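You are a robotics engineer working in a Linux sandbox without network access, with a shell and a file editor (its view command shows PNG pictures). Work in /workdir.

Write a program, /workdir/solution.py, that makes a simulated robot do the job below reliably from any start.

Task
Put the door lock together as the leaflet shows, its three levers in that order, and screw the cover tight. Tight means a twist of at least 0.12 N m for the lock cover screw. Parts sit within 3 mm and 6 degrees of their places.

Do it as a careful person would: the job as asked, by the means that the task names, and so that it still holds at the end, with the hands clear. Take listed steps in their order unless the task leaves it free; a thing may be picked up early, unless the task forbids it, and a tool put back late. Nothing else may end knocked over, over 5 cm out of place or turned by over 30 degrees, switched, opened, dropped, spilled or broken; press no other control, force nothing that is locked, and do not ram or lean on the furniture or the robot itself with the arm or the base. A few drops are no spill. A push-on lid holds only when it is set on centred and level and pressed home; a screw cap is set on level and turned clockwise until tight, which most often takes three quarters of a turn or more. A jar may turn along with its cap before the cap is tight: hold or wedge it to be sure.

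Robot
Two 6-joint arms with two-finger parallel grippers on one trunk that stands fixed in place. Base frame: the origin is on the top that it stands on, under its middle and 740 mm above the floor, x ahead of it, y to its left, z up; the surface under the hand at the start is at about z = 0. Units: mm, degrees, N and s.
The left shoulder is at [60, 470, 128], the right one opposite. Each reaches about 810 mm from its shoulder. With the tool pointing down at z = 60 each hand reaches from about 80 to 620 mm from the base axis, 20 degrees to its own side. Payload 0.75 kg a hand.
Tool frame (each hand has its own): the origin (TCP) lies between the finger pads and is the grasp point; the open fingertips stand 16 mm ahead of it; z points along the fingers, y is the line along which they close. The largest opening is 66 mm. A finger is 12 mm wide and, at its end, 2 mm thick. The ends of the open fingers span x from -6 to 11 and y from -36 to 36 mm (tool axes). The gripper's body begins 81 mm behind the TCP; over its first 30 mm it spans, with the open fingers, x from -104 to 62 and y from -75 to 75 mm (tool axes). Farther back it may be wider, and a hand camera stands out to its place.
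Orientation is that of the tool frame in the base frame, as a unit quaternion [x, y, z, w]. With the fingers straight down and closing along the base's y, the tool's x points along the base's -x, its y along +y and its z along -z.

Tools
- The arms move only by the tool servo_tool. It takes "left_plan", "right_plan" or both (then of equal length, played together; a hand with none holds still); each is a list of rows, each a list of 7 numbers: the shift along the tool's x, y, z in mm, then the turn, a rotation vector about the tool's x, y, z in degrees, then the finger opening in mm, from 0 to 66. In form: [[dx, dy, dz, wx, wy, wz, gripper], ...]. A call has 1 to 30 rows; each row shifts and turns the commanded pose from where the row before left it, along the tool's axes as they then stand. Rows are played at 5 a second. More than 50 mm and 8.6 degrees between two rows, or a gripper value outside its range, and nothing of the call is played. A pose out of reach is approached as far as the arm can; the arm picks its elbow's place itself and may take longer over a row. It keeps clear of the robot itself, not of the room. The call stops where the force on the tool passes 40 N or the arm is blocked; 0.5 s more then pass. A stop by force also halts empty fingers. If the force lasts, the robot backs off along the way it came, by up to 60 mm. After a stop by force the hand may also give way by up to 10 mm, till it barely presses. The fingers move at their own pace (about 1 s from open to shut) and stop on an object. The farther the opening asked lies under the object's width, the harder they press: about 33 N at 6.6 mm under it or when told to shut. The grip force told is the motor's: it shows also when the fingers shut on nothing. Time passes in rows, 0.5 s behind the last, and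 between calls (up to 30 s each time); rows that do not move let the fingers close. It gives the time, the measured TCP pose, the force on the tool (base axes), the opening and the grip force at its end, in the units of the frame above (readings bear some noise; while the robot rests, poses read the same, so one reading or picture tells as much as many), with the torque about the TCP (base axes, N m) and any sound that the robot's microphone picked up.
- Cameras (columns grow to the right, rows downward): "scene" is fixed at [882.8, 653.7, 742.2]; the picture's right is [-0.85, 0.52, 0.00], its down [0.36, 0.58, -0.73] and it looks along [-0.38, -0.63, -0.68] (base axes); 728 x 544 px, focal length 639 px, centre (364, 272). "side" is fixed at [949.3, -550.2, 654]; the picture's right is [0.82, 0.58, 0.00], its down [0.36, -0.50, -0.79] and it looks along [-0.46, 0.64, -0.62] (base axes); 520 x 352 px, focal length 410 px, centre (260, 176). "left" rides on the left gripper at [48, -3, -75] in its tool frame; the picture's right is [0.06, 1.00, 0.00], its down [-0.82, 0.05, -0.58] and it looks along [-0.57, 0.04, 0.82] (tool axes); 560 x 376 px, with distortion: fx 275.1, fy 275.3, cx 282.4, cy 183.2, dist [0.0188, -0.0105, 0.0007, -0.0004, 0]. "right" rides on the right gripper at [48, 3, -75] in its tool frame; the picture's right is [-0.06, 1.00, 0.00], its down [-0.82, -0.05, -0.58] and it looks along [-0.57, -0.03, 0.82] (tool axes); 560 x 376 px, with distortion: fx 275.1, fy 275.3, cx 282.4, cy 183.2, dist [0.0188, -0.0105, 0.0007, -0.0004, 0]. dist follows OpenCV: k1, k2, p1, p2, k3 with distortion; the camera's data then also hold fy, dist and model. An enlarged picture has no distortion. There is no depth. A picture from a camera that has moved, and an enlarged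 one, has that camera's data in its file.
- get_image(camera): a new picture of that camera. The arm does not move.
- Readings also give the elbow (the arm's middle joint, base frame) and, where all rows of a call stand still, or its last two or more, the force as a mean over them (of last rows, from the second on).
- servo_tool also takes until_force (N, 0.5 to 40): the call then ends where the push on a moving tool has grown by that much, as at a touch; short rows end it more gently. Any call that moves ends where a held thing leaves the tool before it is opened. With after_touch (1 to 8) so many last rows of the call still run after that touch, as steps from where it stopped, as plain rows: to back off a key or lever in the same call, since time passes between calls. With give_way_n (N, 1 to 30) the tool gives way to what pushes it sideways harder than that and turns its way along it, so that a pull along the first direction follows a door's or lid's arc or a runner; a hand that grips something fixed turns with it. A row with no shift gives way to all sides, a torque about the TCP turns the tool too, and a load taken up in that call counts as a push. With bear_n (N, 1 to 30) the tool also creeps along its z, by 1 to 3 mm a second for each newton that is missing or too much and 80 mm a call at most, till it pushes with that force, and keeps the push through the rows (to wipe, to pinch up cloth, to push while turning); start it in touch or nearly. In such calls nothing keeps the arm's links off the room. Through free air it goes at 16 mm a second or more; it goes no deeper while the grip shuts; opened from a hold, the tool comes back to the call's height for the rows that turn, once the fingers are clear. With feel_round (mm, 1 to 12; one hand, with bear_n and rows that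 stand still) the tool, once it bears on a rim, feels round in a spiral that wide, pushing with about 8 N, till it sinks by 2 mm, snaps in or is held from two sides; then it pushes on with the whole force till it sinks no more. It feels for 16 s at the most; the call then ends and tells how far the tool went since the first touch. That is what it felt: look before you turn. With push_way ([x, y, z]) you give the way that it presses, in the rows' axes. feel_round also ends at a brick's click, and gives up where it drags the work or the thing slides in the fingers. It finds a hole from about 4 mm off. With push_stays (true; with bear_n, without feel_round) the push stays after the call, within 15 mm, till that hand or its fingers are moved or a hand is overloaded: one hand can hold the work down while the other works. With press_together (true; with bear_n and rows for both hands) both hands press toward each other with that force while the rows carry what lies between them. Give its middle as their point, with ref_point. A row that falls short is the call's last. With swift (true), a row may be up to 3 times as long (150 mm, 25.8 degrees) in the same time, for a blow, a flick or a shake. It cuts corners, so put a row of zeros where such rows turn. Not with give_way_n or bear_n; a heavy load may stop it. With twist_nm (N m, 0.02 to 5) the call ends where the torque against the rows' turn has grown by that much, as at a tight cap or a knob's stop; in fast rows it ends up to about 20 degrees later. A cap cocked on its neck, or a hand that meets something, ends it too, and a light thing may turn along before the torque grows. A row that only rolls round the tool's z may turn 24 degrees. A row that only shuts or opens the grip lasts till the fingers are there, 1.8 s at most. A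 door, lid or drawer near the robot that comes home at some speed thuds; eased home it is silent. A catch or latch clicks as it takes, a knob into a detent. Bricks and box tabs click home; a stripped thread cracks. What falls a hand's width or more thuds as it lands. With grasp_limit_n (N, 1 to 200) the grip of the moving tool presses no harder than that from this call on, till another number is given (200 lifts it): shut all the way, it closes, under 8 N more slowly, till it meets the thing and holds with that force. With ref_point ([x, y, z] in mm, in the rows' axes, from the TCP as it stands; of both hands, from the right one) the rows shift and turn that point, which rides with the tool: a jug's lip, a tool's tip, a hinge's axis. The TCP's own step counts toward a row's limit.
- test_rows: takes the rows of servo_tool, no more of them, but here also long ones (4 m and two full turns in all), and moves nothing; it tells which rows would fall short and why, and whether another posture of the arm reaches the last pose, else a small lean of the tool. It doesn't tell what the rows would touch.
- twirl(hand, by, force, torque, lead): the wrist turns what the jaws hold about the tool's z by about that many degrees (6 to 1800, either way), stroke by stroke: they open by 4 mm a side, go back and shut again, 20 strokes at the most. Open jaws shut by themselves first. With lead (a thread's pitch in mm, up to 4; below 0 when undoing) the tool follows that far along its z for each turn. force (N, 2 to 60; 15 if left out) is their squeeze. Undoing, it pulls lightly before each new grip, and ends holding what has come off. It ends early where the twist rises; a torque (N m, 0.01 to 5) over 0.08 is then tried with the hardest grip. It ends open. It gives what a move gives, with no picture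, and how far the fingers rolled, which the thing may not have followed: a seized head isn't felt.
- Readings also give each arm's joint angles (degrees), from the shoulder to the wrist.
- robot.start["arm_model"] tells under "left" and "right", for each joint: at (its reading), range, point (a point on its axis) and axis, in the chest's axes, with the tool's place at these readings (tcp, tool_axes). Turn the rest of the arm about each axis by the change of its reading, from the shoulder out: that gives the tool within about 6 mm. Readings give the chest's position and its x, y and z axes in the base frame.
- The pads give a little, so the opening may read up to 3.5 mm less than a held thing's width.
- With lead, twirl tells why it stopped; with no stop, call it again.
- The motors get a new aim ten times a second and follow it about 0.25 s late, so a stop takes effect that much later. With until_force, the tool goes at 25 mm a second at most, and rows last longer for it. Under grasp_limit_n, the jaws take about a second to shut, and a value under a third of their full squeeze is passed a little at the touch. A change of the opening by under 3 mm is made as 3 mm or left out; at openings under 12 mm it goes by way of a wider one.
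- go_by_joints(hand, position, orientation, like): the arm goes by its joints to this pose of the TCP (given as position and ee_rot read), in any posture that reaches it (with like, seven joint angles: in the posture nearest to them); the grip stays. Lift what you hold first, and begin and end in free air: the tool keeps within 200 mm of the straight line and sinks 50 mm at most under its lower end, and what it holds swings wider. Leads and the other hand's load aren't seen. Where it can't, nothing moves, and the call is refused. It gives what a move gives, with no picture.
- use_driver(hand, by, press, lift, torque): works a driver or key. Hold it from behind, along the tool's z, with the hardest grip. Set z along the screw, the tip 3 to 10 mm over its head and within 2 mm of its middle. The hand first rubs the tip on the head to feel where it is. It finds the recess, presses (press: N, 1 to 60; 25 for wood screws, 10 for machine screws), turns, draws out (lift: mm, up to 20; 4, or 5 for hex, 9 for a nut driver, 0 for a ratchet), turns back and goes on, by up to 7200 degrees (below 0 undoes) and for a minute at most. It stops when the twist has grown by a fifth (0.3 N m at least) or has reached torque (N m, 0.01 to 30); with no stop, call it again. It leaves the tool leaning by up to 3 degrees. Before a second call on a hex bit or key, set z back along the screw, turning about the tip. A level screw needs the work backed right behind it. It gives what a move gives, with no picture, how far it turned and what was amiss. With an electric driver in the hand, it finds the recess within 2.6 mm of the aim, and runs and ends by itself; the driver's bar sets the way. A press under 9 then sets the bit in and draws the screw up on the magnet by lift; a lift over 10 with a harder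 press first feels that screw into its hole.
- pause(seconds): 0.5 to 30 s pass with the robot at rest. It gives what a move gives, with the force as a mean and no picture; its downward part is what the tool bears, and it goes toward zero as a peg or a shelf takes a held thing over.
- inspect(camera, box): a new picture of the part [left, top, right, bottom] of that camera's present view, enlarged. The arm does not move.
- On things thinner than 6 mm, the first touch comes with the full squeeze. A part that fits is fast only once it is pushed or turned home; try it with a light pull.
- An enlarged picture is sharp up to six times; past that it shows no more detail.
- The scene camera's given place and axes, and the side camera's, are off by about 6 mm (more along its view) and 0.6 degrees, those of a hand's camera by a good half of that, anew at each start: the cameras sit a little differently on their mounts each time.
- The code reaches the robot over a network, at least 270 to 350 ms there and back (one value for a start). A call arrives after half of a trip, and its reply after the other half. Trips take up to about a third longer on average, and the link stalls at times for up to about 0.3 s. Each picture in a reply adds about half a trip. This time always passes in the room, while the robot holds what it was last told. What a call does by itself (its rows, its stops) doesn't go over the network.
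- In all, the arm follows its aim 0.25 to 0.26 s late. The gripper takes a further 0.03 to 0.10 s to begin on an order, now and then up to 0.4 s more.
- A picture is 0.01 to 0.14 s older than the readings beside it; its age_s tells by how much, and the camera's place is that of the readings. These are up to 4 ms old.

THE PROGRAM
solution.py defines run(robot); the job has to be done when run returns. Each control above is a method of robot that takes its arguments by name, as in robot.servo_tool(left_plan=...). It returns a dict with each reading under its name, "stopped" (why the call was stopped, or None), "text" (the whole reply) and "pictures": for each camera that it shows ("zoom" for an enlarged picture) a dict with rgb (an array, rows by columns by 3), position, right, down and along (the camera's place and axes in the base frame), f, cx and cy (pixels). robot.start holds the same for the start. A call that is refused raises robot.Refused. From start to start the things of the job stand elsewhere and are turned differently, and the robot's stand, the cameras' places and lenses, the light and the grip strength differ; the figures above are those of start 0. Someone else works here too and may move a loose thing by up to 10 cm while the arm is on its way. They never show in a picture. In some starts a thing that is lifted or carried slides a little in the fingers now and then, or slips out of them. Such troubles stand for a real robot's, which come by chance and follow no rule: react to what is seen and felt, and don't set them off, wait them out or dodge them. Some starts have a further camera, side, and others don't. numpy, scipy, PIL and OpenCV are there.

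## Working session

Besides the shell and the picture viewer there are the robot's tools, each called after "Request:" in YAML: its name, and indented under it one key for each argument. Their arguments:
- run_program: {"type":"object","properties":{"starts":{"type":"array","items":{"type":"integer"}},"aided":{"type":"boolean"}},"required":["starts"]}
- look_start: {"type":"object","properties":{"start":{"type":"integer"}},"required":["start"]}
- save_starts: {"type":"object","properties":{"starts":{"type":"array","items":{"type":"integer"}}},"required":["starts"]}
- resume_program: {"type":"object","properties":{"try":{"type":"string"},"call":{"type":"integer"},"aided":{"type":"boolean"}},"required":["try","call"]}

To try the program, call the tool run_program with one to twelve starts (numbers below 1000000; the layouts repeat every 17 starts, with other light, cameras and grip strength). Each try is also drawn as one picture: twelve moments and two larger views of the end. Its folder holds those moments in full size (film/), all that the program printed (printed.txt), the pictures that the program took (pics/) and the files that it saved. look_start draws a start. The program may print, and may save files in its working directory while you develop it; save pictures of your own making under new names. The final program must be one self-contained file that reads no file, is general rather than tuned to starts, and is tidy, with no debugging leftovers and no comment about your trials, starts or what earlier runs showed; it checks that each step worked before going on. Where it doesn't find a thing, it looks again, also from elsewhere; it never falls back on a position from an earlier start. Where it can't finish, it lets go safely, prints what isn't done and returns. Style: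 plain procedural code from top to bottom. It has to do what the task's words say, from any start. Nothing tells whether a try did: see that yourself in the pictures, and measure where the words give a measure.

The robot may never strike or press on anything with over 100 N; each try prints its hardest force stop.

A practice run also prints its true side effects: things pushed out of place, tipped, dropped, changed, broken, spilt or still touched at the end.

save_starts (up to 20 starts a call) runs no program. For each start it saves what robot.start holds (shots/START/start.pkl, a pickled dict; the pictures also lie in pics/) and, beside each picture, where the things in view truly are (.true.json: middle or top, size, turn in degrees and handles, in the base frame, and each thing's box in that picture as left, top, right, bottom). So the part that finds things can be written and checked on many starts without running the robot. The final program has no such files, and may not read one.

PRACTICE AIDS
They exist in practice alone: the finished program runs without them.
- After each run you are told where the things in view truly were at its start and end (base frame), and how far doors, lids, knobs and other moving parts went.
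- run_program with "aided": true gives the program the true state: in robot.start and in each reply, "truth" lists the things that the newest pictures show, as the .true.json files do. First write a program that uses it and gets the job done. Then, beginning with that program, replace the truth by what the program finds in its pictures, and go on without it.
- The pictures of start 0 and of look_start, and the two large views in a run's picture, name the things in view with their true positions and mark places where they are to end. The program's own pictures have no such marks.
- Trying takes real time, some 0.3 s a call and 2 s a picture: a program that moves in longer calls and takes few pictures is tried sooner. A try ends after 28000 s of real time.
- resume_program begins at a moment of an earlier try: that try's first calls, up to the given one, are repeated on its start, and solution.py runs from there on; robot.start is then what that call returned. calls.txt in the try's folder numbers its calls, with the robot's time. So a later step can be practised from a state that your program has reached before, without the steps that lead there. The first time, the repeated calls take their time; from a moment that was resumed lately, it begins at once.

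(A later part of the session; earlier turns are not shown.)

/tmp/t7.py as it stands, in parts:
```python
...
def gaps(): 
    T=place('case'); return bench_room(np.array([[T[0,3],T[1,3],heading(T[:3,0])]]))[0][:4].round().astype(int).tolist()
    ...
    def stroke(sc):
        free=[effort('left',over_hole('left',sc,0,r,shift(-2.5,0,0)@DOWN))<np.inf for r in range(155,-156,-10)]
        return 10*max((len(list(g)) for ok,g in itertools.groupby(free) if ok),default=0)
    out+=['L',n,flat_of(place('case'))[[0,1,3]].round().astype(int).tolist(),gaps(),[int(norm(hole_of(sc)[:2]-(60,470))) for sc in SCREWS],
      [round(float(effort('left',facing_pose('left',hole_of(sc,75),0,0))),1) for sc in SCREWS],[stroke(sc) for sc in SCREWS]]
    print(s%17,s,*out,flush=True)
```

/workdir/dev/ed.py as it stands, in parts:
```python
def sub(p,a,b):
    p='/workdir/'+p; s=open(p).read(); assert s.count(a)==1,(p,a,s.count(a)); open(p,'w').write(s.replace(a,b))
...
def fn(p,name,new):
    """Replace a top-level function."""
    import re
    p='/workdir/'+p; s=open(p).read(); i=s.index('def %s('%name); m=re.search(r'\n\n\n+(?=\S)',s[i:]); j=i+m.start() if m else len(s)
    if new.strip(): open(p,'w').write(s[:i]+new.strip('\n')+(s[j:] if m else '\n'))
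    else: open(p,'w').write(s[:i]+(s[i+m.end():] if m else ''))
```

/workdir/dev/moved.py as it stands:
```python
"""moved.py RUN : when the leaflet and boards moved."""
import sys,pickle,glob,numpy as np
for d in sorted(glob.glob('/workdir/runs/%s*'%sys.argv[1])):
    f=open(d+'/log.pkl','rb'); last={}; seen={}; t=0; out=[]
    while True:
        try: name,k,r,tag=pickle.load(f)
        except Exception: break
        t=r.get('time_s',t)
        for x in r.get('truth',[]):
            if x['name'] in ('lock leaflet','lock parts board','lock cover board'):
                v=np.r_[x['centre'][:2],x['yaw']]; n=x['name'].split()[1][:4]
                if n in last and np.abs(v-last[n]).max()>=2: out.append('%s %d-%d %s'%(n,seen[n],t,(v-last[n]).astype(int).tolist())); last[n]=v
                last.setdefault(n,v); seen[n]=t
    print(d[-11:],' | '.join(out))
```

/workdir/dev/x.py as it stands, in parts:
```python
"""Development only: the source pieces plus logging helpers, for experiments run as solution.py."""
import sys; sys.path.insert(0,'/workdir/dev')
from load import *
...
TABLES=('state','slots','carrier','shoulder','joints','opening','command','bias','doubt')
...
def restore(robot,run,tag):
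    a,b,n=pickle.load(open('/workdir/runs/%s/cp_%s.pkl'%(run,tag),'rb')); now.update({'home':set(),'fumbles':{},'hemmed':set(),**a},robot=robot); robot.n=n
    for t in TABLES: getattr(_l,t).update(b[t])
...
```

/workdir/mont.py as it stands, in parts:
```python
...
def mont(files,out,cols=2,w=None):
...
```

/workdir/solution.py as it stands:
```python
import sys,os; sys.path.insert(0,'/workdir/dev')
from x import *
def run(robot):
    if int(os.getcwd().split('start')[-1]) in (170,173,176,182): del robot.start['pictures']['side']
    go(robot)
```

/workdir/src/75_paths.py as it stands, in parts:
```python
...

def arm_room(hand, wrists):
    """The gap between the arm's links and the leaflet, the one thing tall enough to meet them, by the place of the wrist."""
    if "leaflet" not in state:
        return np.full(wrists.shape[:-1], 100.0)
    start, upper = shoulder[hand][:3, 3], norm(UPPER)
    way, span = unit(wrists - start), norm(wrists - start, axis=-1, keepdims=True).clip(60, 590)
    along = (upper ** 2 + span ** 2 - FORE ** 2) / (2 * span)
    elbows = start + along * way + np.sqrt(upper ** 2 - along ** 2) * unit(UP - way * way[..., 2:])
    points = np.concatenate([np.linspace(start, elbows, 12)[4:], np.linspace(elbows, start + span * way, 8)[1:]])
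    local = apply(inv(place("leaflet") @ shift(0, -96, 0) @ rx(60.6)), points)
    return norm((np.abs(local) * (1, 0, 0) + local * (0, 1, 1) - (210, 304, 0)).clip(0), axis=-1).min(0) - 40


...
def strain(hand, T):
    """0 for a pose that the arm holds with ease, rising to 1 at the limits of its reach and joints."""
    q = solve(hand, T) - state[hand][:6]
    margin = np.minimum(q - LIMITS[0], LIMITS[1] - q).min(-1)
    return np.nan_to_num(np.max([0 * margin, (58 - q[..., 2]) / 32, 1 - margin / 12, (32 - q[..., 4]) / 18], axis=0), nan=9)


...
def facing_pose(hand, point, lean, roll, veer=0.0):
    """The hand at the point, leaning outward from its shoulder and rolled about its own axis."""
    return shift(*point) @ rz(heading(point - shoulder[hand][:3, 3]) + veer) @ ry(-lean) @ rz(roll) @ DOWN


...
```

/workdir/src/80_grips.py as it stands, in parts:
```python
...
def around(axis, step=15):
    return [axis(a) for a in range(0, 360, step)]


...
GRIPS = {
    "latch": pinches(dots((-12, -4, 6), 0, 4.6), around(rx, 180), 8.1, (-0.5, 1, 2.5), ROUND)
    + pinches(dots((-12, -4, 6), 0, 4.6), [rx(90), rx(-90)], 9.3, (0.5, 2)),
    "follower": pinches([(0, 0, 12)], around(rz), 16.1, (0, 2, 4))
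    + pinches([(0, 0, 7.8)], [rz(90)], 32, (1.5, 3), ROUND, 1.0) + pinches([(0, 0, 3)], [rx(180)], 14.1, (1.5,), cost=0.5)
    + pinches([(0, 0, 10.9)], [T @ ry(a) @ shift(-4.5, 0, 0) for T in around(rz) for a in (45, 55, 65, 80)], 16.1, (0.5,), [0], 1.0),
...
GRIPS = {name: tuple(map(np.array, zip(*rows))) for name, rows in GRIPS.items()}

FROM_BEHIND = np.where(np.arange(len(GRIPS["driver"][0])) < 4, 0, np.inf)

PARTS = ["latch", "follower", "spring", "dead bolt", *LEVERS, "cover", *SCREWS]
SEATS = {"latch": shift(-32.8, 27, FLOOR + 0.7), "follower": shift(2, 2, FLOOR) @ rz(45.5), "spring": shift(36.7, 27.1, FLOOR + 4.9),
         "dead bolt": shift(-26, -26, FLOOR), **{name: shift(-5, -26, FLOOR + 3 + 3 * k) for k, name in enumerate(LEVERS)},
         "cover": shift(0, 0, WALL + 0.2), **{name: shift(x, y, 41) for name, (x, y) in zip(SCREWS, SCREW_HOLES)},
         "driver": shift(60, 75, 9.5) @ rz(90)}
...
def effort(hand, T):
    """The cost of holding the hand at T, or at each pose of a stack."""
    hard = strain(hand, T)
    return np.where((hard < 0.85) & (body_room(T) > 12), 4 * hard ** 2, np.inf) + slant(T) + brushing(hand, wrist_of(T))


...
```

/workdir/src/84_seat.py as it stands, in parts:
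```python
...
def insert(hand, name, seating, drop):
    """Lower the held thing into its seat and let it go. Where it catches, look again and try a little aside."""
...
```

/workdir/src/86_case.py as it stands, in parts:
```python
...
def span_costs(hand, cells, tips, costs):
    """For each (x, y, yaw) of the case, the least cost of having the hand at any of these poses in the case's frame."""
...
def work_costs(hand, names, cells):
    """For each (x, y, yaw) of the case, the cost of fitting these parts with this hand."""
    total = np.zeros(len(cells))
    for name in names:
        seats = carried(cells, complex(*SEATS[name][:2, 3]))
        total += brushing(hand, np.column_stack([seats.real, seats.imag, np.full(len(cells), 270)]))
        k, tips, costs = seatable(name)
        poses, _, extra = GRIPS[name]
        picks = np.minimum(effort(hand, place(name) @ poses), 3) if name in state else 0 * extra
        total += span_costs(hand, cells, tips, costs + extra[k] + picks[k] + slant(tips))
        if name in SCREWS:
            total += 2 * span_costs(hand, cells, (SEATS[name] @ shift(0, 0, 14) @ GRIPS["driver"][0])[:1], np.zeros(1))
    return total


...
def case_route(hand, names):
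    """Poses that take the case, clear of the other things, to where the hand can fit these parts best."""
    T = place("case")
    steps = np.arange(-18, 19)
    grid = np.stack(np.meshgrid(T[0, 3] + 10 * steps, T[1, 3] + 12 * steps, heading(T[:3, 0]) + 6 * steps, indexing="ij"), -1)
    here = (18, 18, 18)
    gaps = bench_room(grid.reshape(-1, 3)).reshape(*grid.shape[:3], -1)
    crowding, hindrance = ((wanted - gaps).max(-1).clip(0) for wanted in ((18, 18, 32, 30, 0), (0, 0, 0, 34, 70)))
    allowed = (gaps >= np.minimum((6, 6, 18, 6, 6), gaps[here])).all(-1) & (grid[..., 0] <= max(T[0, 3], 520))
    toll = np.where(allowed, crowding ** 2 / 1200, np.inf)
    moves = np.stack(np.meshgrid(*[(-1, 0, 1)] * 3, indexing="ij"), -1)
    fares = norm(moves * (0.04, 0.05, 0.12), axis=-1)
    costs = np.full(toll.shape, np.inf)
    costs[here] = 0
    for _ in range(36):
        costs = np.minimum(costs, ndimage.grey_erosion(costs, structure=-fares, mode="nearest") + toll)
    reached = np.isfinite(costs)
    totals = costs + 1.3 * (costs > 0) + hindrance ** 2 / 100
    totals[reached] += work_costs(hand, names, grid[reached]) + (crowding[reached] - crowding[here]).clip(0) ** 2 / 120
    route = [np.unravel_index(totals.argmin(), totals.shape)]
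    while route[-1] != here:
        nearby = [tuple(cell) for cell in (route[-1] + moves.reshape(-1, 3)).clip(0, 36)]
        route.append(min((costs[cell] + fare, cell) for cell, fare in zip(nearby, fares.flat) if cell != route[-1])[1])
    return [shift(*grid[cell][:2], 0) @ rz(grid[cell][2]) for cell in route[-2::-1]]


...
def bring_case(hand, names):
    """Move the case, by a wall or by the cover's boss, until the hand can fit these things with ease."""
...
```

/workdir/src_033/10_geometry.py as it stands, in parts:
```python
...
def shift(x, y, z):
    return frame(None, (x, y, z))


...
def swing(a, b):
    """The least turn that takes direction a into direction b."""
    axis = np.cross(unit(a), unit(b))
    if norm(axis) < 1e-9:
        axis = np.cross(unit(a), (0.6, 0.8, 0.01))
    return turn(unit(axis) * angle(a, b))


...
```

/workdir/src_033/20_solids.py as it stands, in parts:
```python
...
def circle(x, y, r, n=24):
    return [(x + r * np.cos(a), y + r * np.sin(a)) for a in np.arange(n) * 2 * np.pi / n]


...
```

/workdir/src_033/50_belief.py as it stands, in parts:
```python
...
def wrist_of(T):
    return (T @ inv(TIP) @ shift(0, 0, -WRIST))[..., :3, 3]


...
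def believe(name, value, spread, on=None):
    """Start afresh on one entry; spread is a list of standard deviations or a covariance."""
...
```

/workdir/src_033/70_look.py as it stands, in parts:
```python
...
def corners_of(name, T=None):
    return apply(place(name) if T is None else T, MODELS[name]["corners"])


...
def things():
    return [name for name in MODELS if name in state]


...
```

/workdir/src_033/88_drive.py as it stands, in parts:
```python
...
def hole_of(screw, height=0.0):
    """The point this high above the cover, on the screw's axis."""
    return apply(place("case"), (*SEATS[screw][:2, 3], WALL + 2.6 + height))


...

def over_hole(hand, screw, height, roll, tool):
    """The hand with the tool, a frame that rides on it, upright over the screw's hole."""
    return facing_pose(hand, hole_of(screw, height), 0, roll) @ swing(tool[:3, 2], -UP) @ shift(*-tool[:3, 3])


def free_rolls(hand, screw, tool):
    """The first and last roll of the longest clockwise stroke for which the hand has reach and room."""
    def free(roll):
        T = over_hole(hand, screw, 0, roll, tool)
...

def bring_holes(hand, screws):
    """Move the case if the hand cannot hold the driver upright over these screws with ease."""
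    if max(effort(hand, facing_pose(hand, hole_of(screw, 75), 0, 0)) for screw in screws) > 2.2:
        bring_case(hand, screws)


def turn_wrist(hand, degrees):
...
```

```bash
cd /workdir; python dev/moved.py 034 | cut -c1-250; python dev/moved.py 029 | cut -c1-250; for s in 171 176 177; do grep -h -e DRAG -e DRIVE runs/034_start$s/log.txt | cut -c1-110; done; cat dev/layout.py
```

```text
34_start170 leaf 1250-1254 [-3, 0, 0] | leaf 1276-1280 [-2, 0, -1] | cove 1558-1562 [-2, 0, 0] | cove 1582-1583 [-4, 3, -1] | cove 1619-1621 [-2, -1, 0] | cove 1651-1653 [-2, 1, 0] | cove 1668-1669 [-2, 0, 0] | cove 1686-1689 [-3, 1, 0]
34_start171 leaf 163-167 [-26, 5, -5] | leaf 609-612 [-23, 7, -4] | cove 609-612 [1, 2, 0] | leaf 612-616 [-3, 4, 2] | cove 612-616 [5, 11, -4] | cove 620-623 [1, 3, 0] | leaf 623-626 [-5, 7, 4] | cove 623-626 [3, 4, -1] | leaf 626-629 [-3, 4, 3] | c
34_start172 leaf 1007-1009 [-22, 8, -3] | leaf 1399-1403 [-1, 2, 0] | cove 1862-1866 [-3, 0, 0] | cove 1887-1890 [-7, 2, 1] | cove 1890-1893 [-10, 4, 1] | cove 1893-1895 [3, -3, 0]
34_start173 cove 1325-1330 [-1, 2, 0] | cove 1504-1508 [-2, 0, 0] | cove 1533-1534 [-2, 1, 0] | cove 1646-1650 [-2, 1, -1] | cove 1699-1701 [-4, 1, 0] | cove 1746-1749 [-2, 0, 0] | cove 1760-1761 [-2, 0, 0] | cove 1764-1765 [3, 0, 0] | cove 1765-1767
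34_start174 part 525-526 [0, -2, 1] | cove 1601-1605 [-1, 2, 0] | cove 1784-1785 [-2, 0, -1] | cove 1815-1818 [-2, 0, 0] | cove 1839-1840 [-2, 1, 0]
34_start176 leaf 719-721 [-6, 0, 1] | cove 719-721 [-6, 18, -4] | leaf 721-723 [-2, 0, 0] | cove 1012-1016 [-1, 2, 0] | leaf 1038-1042 [-2, 0, 0] | cove 1077-1081 [0, 2, 0] | leaf 1077-1081 [-3, 0, 0] | leaf 1300-1304 [-2, 0, -1] | leaf 1407-1411 [-2
34_start177 cove 769-771 [-4, 18, -6] | cove 771-774 [0, 9, -2] | cove 776-779 [1, 3, -1] | cove 1030-1034 [0, 2, 0] | leaf 1201-1205 [-5, 2, 0] | cove 1201-1205 [1, 4, -1] | leaf 1253-1257 [-2, 0, 0] | cove 1320-1324 [0, 2, 0] | cove 1511-1512 [-2, 
34_start178 
34_start181 cove 641-644 [-2, 18, -5] | leaf 641-644 [-23, -7, 5] | cove 644-646 [0, 3, -1] | leaf 644-646 [-2, 0, 0] | leaf 1169-1173 [-2, -1, 1] | cove 1239-1243 [-1, 2, -1] | leaf 1239-1243 [-2, -1, 1] | cove 1259-1263 [0, 2, 0] | leaf 1259-1263 [
34_start182 cove 1286-1287 [0, 2, 0] | cove 1301-1305 [-2, 0, 0] | cove 1350-1351 [-1, 2, 0] | cove 1415-1419 [-2, 1, 0] | cove 1436-1439 [-2, 1, -1] | cove 1573-1574 [-2, 0, 0] | cove 1587-1589 [0, 2, 0] | cove 1599-1600 [-2, 0, 0] | cove 1600-1603 
34_start183 leaf 979-984 [-2, 0, 1] | cove 1341-1344 [-2, 1, 0] | cove 1366-1370 [-2, 1, 0] | cove 1428-1432 [-2, 2, -1] | cove 1447-1448 [-2, 0, 0] | cove 1471-1475 [-2, 0, 1] | cove 1521-1522 [-2, 1, 0] | cove 1525-1528 [-2, 0, 0] | cove 1579-1580 
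34_start185 
029_start10 leaf 1053-1059 [2, -7, 0] | cove 1525-1529 [0, 2, 0]
029_start11 leaf 378-384 [-22, 0, -1]
029_start12 
029_start13 cove 1333-1334 [-8, 1, -2] | cove 1427-1428 [2, 0, 1] | cove 1441-1442 [2, -1, 0] | cove 1546-1547 [2, 0, 0] | cove 1755-1756 [-3, 0, 0] | cove 1855-1856 [2, 0, 0]
029_start14 leaf 245-248 [-3, 0, 0] | leaf 248-251 [-4, 0, -1] | leaf 299-301 [-13, -2, -2] | leaf 301-304 [-2, 0, 0] | cove 888-890 [4, 0, 0] | leaf 1177-1181 [-4, 1, -1] | leaf 1196-1200 [-2, 0, 0] | leaf 1278-1282 [-2, 0, -1] | cove 1323-1329 [30,
029_start15 cove 2090-2097 [-26, 68, 17]
029_start16 
/029_start4 
/029_start5 
/029_start7 
/029_start8 
/029_start9 
 143.0 DRAG right case [446.65 -25.05  94.17] -> [366.65 -13.05  76.17] 8
 180.1 DRAGGED [363.35  -9.89  76.38]
 597.0 DRAG left case [362.64  -7.97  76.31] -> [322.64  40.03  52.31] 4
1516.9 DRIVE first screw twist 0.31 [(-7, 2, 1.3, -0.4, 3.9), (0, -1, 1.8, -0.2, 3.5), (2, 1, 0.2, -0.6, 3.1),
1577.6 DRIVE second screw twist 0.29 [(7, 1, -0.4, -0.6, 2.7), (-3, -1, -0.5, -0.7, -0.2), (-4, 1, 0.3, -0.1, 
 181.5 DRAG right case [ 504.8    30.39 -167.76] -> [384.8   30.39  90.24] 17
 217.2 DRAGGED [434.63  38.28 125.62]
 217.2 DRAG right case [434.56  38.7  125.52] -> [404.56  26.7   77.52] 8
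 255.9 DRAGGED [404.95  24.5   77.18]
 650.8 DRAG left case [405.65  25.23  77.2 ] -> [395.65 109.23 179.2 ] 18
 704.9 DRAGGED [ 398.86  113.28 -179.9 ]
 704.9 DRAG left case [ 398.67  113.54 -179.77] -> [ 378.67  137.54 -167.77] 2
 734.8 DRAGGED [ 374.19  129.35 -175.16]
1850.5 DRIVE first screw twist 0.29 [(3, 1, -1.4, 1.8, 0.8), (5, 3, 1.2, -0.9, -0.6), (1, 1, 1.1, -0.2, -0.5),
1887.8 DRIVE second screw twist 0.36 [(4, 0, 0.5, -0.9, 2.5), (1, 9, 0.0, -1.0, 0.5), (4, 7, 0.0, -1.1, 0.4), 
 148.7 DRAG right case [ 522.93   22.37 -164.39] -> [352.93  -1.63  87.61] 20
 203.9 DRAGGED [350.74  -2.94  88.28]
 590.4 DRAG right case [350.26  -6.16  87.3 ] -> [370.26  65.84 177.3 ] 17
 674.1 DRAG right case [383.12   0.6  179.43] -> [ 413.12   72.6  -174.57] 6
 708.3 DRAGGED [ 413.05   71.44 -174.11]
 719.2 DRAG left case [ 413.05   72.02 -174.22] -> [ 403.05   72.02 -174.22] 1
 746.8 DRAGGED [ 407.44   74.38 -173.85]
 746.8 DRAG left case [ 407.77   74.44 -173.82] -> [ 387.77  122.44 -179.82] 4
 787.5 DRAGGED [379.14 116.44 178.03]
1452.8 DRIVE first screw twist 0.30 [(6, 2, 0.7, -0.0, -0.2), (0, 7, 0.6, -0.1, -1.4), (-1, 10, 0.7, -0.3, -1.
1483.7 DRIVE second screw twist 0.34 [(5, 1, 0.3, -0.5, -0.2), (6, 7, -0.3, 0.1, -1.7), (2, 10, 0.0, 0.3, -3.1
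from load import *
import json
def things(s):
    T={}
    for f in glob.glob(f'/workdir/shots/{s}/pics/*.true.json'):
        for t in json.load(open(f))['things']: T[(t['name'],tuple(t['centre']))]=t
    return list(T.values())
def poly(t,grow=0):
    a,b=t['size'][0]/2+grow,t['size'][1]/2+grow
    return apply(truth_pose(t),[(a,b,0),(-a,b,0),(-a,-b,0),(a,-b,0)])[:,:2]
def hit(p,q): return cv2.intersectConvexConvex(p.astype(np.float32),q.astype(np.float32))[0]>0
if __name__=='__main__':
  ims=[]
  for s in range(17):
    im=np.full((330,480,3),255,np.uint8); f=lambda p:np.int32(np.c_[240-np.array(p)[:,1]*.5,(720-np.array(p)[:,0])*.5])
    T=things(s); obst=[]
    for t in T:
        if t['centre'][2]<-5 or abs(t['centre'][1])>600 or t['centre'][0]>700: continue
        col=(0,0,255) if 'case' in t['name'] else (120,120,120) if 'board' in t['name'] or 'leaf' in t['name'] else (200,120,0)
        cv2.polylines(im,[f(poly(t))],True,col,1)
        if 'case' in t['name']: case=t; cv2.line(im,*f(apply(truth_pose(t),[(0,0,0),(95,0,0)])),col,1)
        elif 'screw' not in t['name'] or t['centre'][2]<6: obst.append(poly(t,4))
    out=[]
    for sh,col in(((60,-470),(255,0,0)),((60,470),(0,160,0))):
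        cv2.circle(im,f([sh])[0],int(555*.5),col,1)
        row=[]
        for yaw in (0,25,50,70,90,130):
            c=sorted(((np.hypot(x-sh[0],y-sh[1]),x,y) for x in range(330,560,5) for y in range(-150,200,5)))
            for d,x,y in c:
                P=poly(dict(case,centre=[x,y,0],yaw=yaw))
                if -140<y<190 and not any(hit(P,q) for q in obst): break
            row.append(int(d))
            if yaw==50: cv2.polylines(im,[f(P)],True,col,1)
        out.append(row)
    print(s,case['yaw'],out); cv2.putText(im,str(s),(5,20),0,.7,(0,0,0),2); ims.append(im)
  mont(ims,'/workdir/m1.png',5,384)
```

```bash
cd /workdir; cat > /tmp/t8.py <<'EOF'
import os,sys; os.chdir('/tmp'); sys.path.insert(0,'/workdir/dev')
import x; from x import *
x.log=lambda *a: None
class R: pass
f=lambda p:np.int32(np.c_[380-np.array(p)[:,1]*.6,(720-np.array(p)[:,0])*.6])
def poly(im,n,col,T=None): cv2.polylines(im,[cv2.convexHull(f(corners_of(n,T)))],True,col,1)
def go_to(hand,names,im,col):
    for _ in range(2):
        r=case_route(hand,names)
        if r: state['case']=r[-1]
    poly(im,'case',col)
    for s in SCREWS: cv2.circle(im,f([hole_of(s)])[0],3,col,-1)
ims=[]
for d in sys.argv[1:]:
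    for t in TABLES: getattr(x._l,t).clear()
    now.clear(); restore(R(),d,'1'); im=np.full((450,600,3),255,np.uint8)
    for n in things(): poly(im,n,(150,150,150))
    for sh in ((60,470),(60,-470)): cv2.circle(im,f([sh])[0],int(555*.6),(0,160,0),1); cv2.circle(im,f([sh])[0],5,(0,160,0),-1)
    go_to('right',PARTS[:7],im,(255,0,0))
    for p in PARTS[:7]:
        if p in state: believe(p,SEATS[p],np.ones(6),on='case')
    go_to('left',PARTS[7:],im,(0,0,255)); cv2.putText(im,d,(5,20),0,.6,(0,0,0),1); ims.append(im)
    T=facing_pose('left',hole_of(SCREWS[0],75),0,0); print(d,'strain',strain('left',T),'arm_room',arm_room('left',wrist_of(T)))
mont(ims,'/workdir/m1.png',2,600)
EOF
python /tmp/t8.py 034_start171 034_start176 034_start177 029_start10
```

```text
034_start171 strain 9.0 arm_room 32.738537409298075
034_start176 strain 0.23126655250439843 arm_room -6.618839081583715
034_start177 strain 0.48142969505439503 arm_room -11.386069686270119
029_start10 strain 0.0 arm_room -5.899317302009294
```

View /workdir/m1.png

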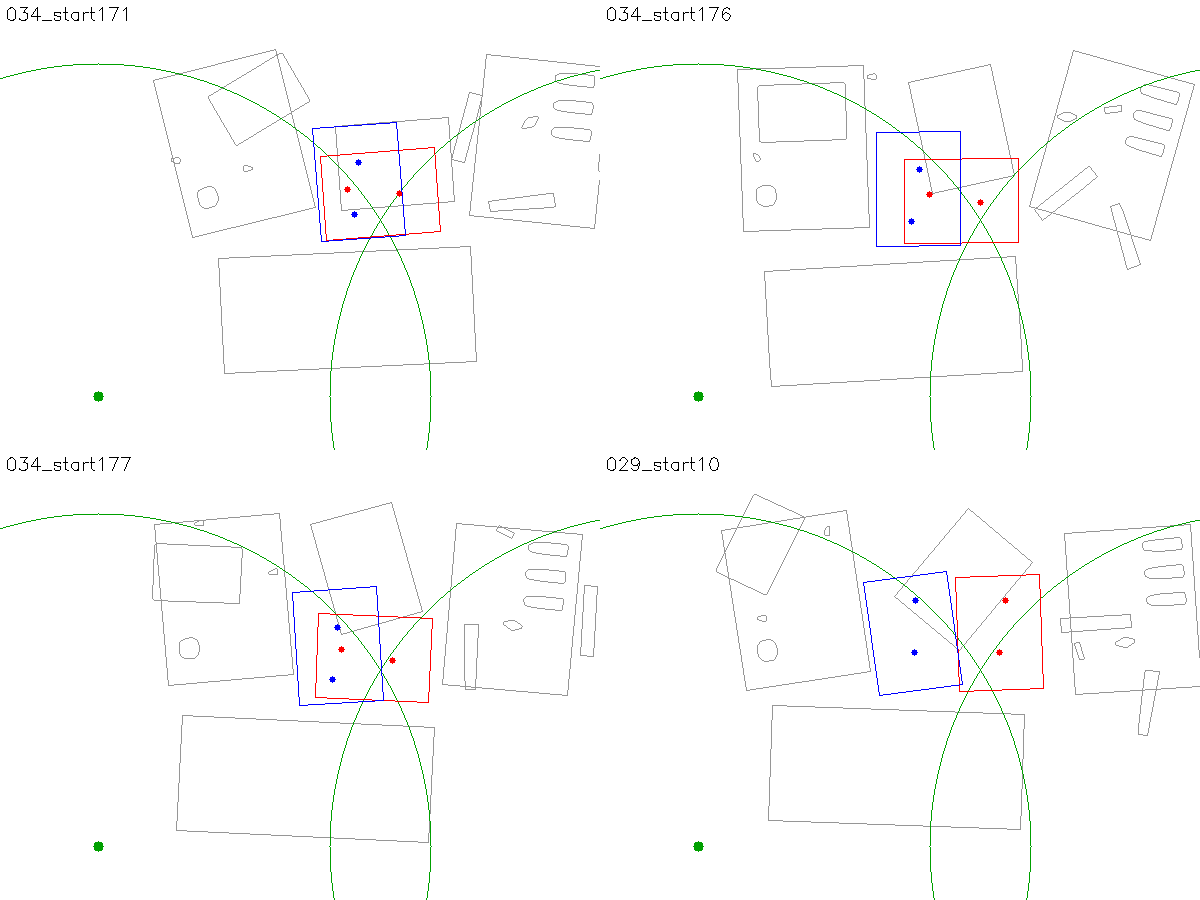

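```bash
cd /workdir; cat > /tmp/e8.py <<'EOF'
import sys; sys.path.insert(0,'/workdir/dev')
from ed import *
sub('src/86_case.py','''    crowding, hindrance = ((wanted - gaps).max(-1).clip(0) for wanted in ((18, 18, 32, 30, 0), (0, 0, 0, 34, 70)))
    allowed = (gaps >= np.minimum((6, 6, 18, 6, 6), gaps[here])).all(-1) & (grid[..., 0] <= max(T[0, 3], 520))
    toll = np.where(allowed, crowding ** 2 / 1200, np.inf)
''','''    crowding = (((18, 18, 32, 30) - gaps[..., :4]).clip(0) ** 2).sum(-1)
    hindrance = ((34, 70) - gaps[..., 3:]).max(-1).clip(0) ** 2
    allowed = (gaps >= np.minimum((-8, -8, 6, 6, 6), gaps[here])).all(-1) & (grid[..., 0] <= max(T[0, 3], 520))
    toll = np.where(allowed, crowding / 1200, np.inf)
''')
sub('src/86_case.py','hindrance ** 2 / 100','hindrance / 100')
sub('src/86_case.py','(crowding[reached] - crowding[here]).clip(0) ** 2 / 120','(crowding[reached] - crowding[here]).clip(0) / 120')
sub('src/86_case.py','''            total += 2 * span_costs(hand, cells, (SEATS[name] @ shift(0, 0, 14) @ GRIPS["driver"][0])[:1], np.zeros(1))
''','''            leans = np.array([np.eye(4)] + [way @ ry(TILT) for way in around(rz, 30)])
            total += 2 * span_costs(hand, cells, SEATS[name] @ shift(0, 0, 14) @ leans @ HAFT, np.r_[0, np.full(12, 1.5)])
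''')
sub('src/80_grips.py','''
FROM_BEHIND = np.where(np.arange(len(GRIPS["driver"][0])) < 4, 0, np.inf)
''','''
# The driver works when held from behind, and may lean by a few degrees.
FROM_BEHIND = np.where(np.arange(len(GRIPS["driver"][0])) < 4, 0, np.inf)
HAFT, TILT = GRIPS["driver"][0][0], 5.0
''')
fn('src/88_drive.py','over_hole','''
def over_hole(hand, screw, height, roll, tool):
    """The hand with the tool, a frame that rides on it, over the screw's hole; it leans only for want of reach."""
    def pose(height, lean):
        return facing_pose(hand, hole_of(screw, height), lean, roll) @ swing(tool[:3, 2], -UP) @ shift(*-tool[:3, 3])
    span = norm(wrist_of(pose(4, 0)) - shoulder[hand][:3, 3])
    return pose(height, np.clip((span - 586) / 4.3, 0, TILT))
''')
fn('src/88_drive.py','bring_holes','''
def bring_holes(hand, screws):
    """Move the case if the hand cannot hold the driver over these screws."""
    if max(effort(hand, over_hole(hand, screw, 4, 0, inv(HAFT))) for screw in screws) > 6:
        bring_case(hand, screws)
''')
sub('../tmp/t7.py',"effort('left',facing_pose('left',hole_of(sc,75),0,0))","effort('left',over_hole('left',sc,4,0,inv(HAFT)))")
sub('../tmp/t7.py',"shift(-2.5,0,0)@DOWN","inv(HAFT)")
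EOF
python /tmp/e8.py; time python /tmp/t7.py 2>&1 | cut -c1-220
```

```text
0 170 [34, 70, 96, 66] R 8 [398, -40, 180] [12, 146, 36, 50] seat 0.9 L 9 [388, 68, 180] [118, 38, 27, 25] [541, 476] [0.5, 0.0] [320, 320]
1 171 [28, 43, 70, -2] R 6 [387, -1, 94] [52, 15, 12, 28] seat 0.8 L 18 [417, 47, -176] [123, -4, 20, 34] [574, 513] [1.0, 0.0] [320, 320]
2 172 [66, 86, 74, 74] R 5 [417, -23, 2] [18, 154, 32, 60] seat 1.7 L 15 [387, 73, 86] [86, 38, 24, 27] [536, 485] [0.2, 0.0] [320, 320]
3 173 [98, 27, 116, 78] R 9 [445, -67, -5] [10, 170, 68, 23] seat 3.4 L 17 [365, 65, 91] [107, 16, 24, 144] [532, 472] [0.2, 0.0] [320, 320]
4 4 [90, 67, 120, 76] R 10 [393, -56, -1] [56, 130, 32, 37] seat 0.7 L 14 [373, 28, 83] [110, 18, 28, 87] [564, 511] [0.9, 0.0] [320, 320]
4 174 [92, 70, 120, 76] R 10 [393, -57, -2] [58, 134, 34, 30] seat 0.7 L 15 [373, 39, 88] [128, 14, 34, 75] [557, 499] [1.0, 0.0] [320, 320]
5 5 [115, 70, 42, 56] R 16 [372, 55, 93] [50, 112, 30, 36] seat 1.5 L 4 [372, 103, 93] [98, 64, 32, 68] [506, 448] [0.0, 0.0] [320, 320]
6 176 [36, 74, 114, 57] R 17 [395, 30, 90] [18, 58, 34, 29] seat 1.2 L 16 [405, 114, -180] [126, -2, 24, 38] [519, 450] [1.6, 0.0] [320, 320]
7 7 [44, 48, 148, 72] R 21 [365, 3, 86] [18, 39, 30, 60] seat 0.8 L 20 [395, 75, -178] [110, -6, 24, 30] [539, 476] [7.5, 0.5] [320, 320]
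7 177 [44, 50, 146, 74] R 20 [373, 10, 88] [20, 38, 38, 52] seat 0.8 L 17 [393, 82, -176] [112, -8, 24, 31] [532, 470] [3.0, 0.0] [320, 320]
8 8 [110, 96, 68, 71] R 8 [435, -11, 9] [17, 180, 26, 29] seat 2.1 L 14 [415, 157, 9] [188, 14, 28, 37] [451, 518] [0.0, 0.0] [320, 320]
8 178 [104, 94, 63, 68] R 17 [416, 17, 93] [15, 140, 24, 31] seat 1.2 L 11 [426, 149, 87] [142, 12, 40, 34] [505, 465] [0.0, 0.0] [320, 320]
9 9 [118, 59, 60, 105] R 6 [396, -68, 179] [40, 129, 36, 35] seat 0.7 L 10 [396, 52, 179] [160, 15, 28, 94] [558, 493] [1.2, 0.0] [320, 320]
10 10 [57, 59, 102, 95] R 9 [414, -33, 2] [46, 146, 32, 32] seat 1.4 L 13 [414, 123, 8] [198, -4, 22, 90] [475, 539] [0.9, 6.2] [320, 320]
11 11 [31, 38, 51, 45] R 13 [454, -28, -2] [10, 130, 75, 40] seat 7.6 L 15 [384, 68, 88] [78, 10, 31, 35] [539, 485] [0.5, 0.0] [320, 320]
11 181 [31, 38, 42, 42] R 13 [469, -28, -2] [10, 130, 76, 40] seat 11.3 L 15 [399, 56, 88] [66, 22, 30, 31] [558, 504] [1.1, 0.0] [320, 320]
12 12 [92, 56, 50, 67] R 5 [407, -17, 14] [21, 98, 30, 48] seat 1.3 L 13 [367, 55, 86] [80, 14, 24, 85] [540, 485] [0.5, 0.0] [320, 320]
12 182 [92, 56, 54, 69] R 5 [409, -19, 14] [21, 100, 32, 41] seat 1.3 L 12 [369, 53, 86] [80, 16, 28, 86] [542, 487] [0.6, 0.0] [320, 320]
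13 13 [62, 50, 122, 44] R 12 [433, -48, -9] [18, 173, 30, 95] seat 1.7 L 16 [403, 60, 87] [92, 40, 26, 28] [556, 505] [1.2, 0.0] [320, 320]
13 183 [60, 48, 180, 44] R 14 [382, -34, -2] [18, 160, 28, 118] seat 1.0 L 12 [382, 62, 70] [78, 34, 26, 38] [534, 504] [0.2, 0.0] [320, 320]
14 14 [96, 114, 134, 64] R 14 [363, 64, 97] [38, 102, 26, 26] seat 1.6 L 0 [363, 64, 97] [38, 102, 26, 191] [534, 467] [0.2, 0.0] [320, 320]
15 15 [76, 82, 102, 96] R 7 [433, -51, 3] [38, 164, 40, 31] seat 1.2 L 15 [403, 81, 87] [144, 4, 28, 60] [540, 491] [0.5, 0.0] [320, 320]
15 185 [76, 82, 104, 95] R 8 [422, -45, 3] [38, 162, 30, 33] seat 1.2 L 14 [402, 75, 87] [133, 13, 31, 70] [544, 493] [1.3, 0.0] [320, 320]
16 16 [84, 73, 56, 71] R 7 [432, -44, 20] [18, 145, 34, 58] seat 1.2 L 11 [392, 76, 86] [101, 12, 30, 87] [536, 486] [0.6, 0.0] [320, 320]
real	1m39.458s
user	1m29.645s
sys	0m5.109s
```

```bash
cd /workdir; sed -i 's/(170,173,176,182)/(194,197,200,203)/' solution.py; rm -rf src_035; cp -r src src_035
sed -i 's/^restore(R(),.029_start7.,.7.)/restore(R(),"034_start177","7")/' /tmp/t3.py; timeout 500 python /tmp/t3.py 2>&1 | cut -c1-150 | head -50
```

```text
## copper lever [ 410. -430.    3.    0.  180.]
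best_grip right copper lever  inf
best_grip right copper lever  inf
best_grip right copper lever  18.13 w 20.2 35 lean 0 [-17.    0.    1.7]
best_grip right copper lever  18.13 w 20.2 35 lean 0 [-17.    0.    1.7]
seat_plan copper lever cost inf drop 2.0 lean 180
put_plan copper lever cost 15.30 [ 494.37 -171.03   16.68  115.34  179.95]
   t 12.6
## copper lever [ 494.4 -171.    16.2  115.3  179.9]
best_grip right copper lever  inf
best_grip right copper lever  12.44 w 20.2 35 lean 50 [-15.08   0.     3.11]
best_grip right copper lever  12.44 w 20.2 35 lean 50 [-15.08   0.     3.11]
best_grip right copper lever  12.44 w 20.2 35 lean 50 [-15.08   0.     3.11]
seat_plan copper lever cost inf drop 2.0 lean 130
put_plan copper lever cost 9.36 [ 408.96 -392.55   32.62   45.     76.  ]
   t 5.9
## copper lever [ 410.  -391.5    0.    45.     0. ]
best_grip right copper lever  2.08 w 20.2 35 lean 0 [-17.    0.    1.3]
seat_plan copper lever cost 0.25 drop 2.0 lean 0
   t 0.1
## copper lever [ 410. -430.    3.   60.  180.]
best_grip right copper lever  inf
best_grip right copper lever  inf
best_grip right copper lever  18.13 w 20.2 35 lean 0 [-17.    0.    1.7]
best_grip right copper lever  18.13 w 20.2 35 lean 0 [-17.    0.    1.7]
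seat_plan copper lever cost inf drop 2.0 lean 180
put_plan copper lever cost 15.30 [ 494.37 -171.03   16.68  115.34  179.95]
   t 6.1
## copper lever [ 494.4 -171.    16.2  115.3  179.9]
best_grip right copper lever  inf
best_grip right copper lever  12.44 w 20.2 35 lean 50 [-15.08   0.     3.11]
best_grip right copper lever  12.44 w 20.2 35 lean 50 [-15.08   0.     3.11]
best_grip right copper lever  12.44 w 20.2 35 lean 50 [-15.08   0.     3.11]
seat_plan copper lever cost inf drop 2.0 lean 130
put_plan copper lever cost 9.36 [ 408.96 -392.55   32.62   45.     76.  ]
   t 6.1
## copper lever [ 410.  -391.5    0.    45.     0. ]
best_grip right copper lever  2.08 w 20.2 35 lean 0 [-17.    0.    1.3]
seat_plan copper lever cost 0.25 drop 2.0 lean 0
   t 0.1
## copper lever [ 410. -430.    3.  134.  180.]
best_grip right copper lever  inf
best_grip right copper lever  inf
best_grip right copper lever  18.13 w 20.2 35 lean 0 [-17.    0.    1.7]
best_grip right copper lever  18.13 w 20.2 35 lean 0 [-17.    0.    1.7]
seat_plan copper lever cost inf drop 2.0 lean 180
put_plan copper lever cost 15.30 [ 494.37 -171.03   16.68  115.34  179.95]
   t 6.0
## copper lever [ 494.4 -171.    16.2  115.3  179.9]
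best_grip right copper lever  inf
```

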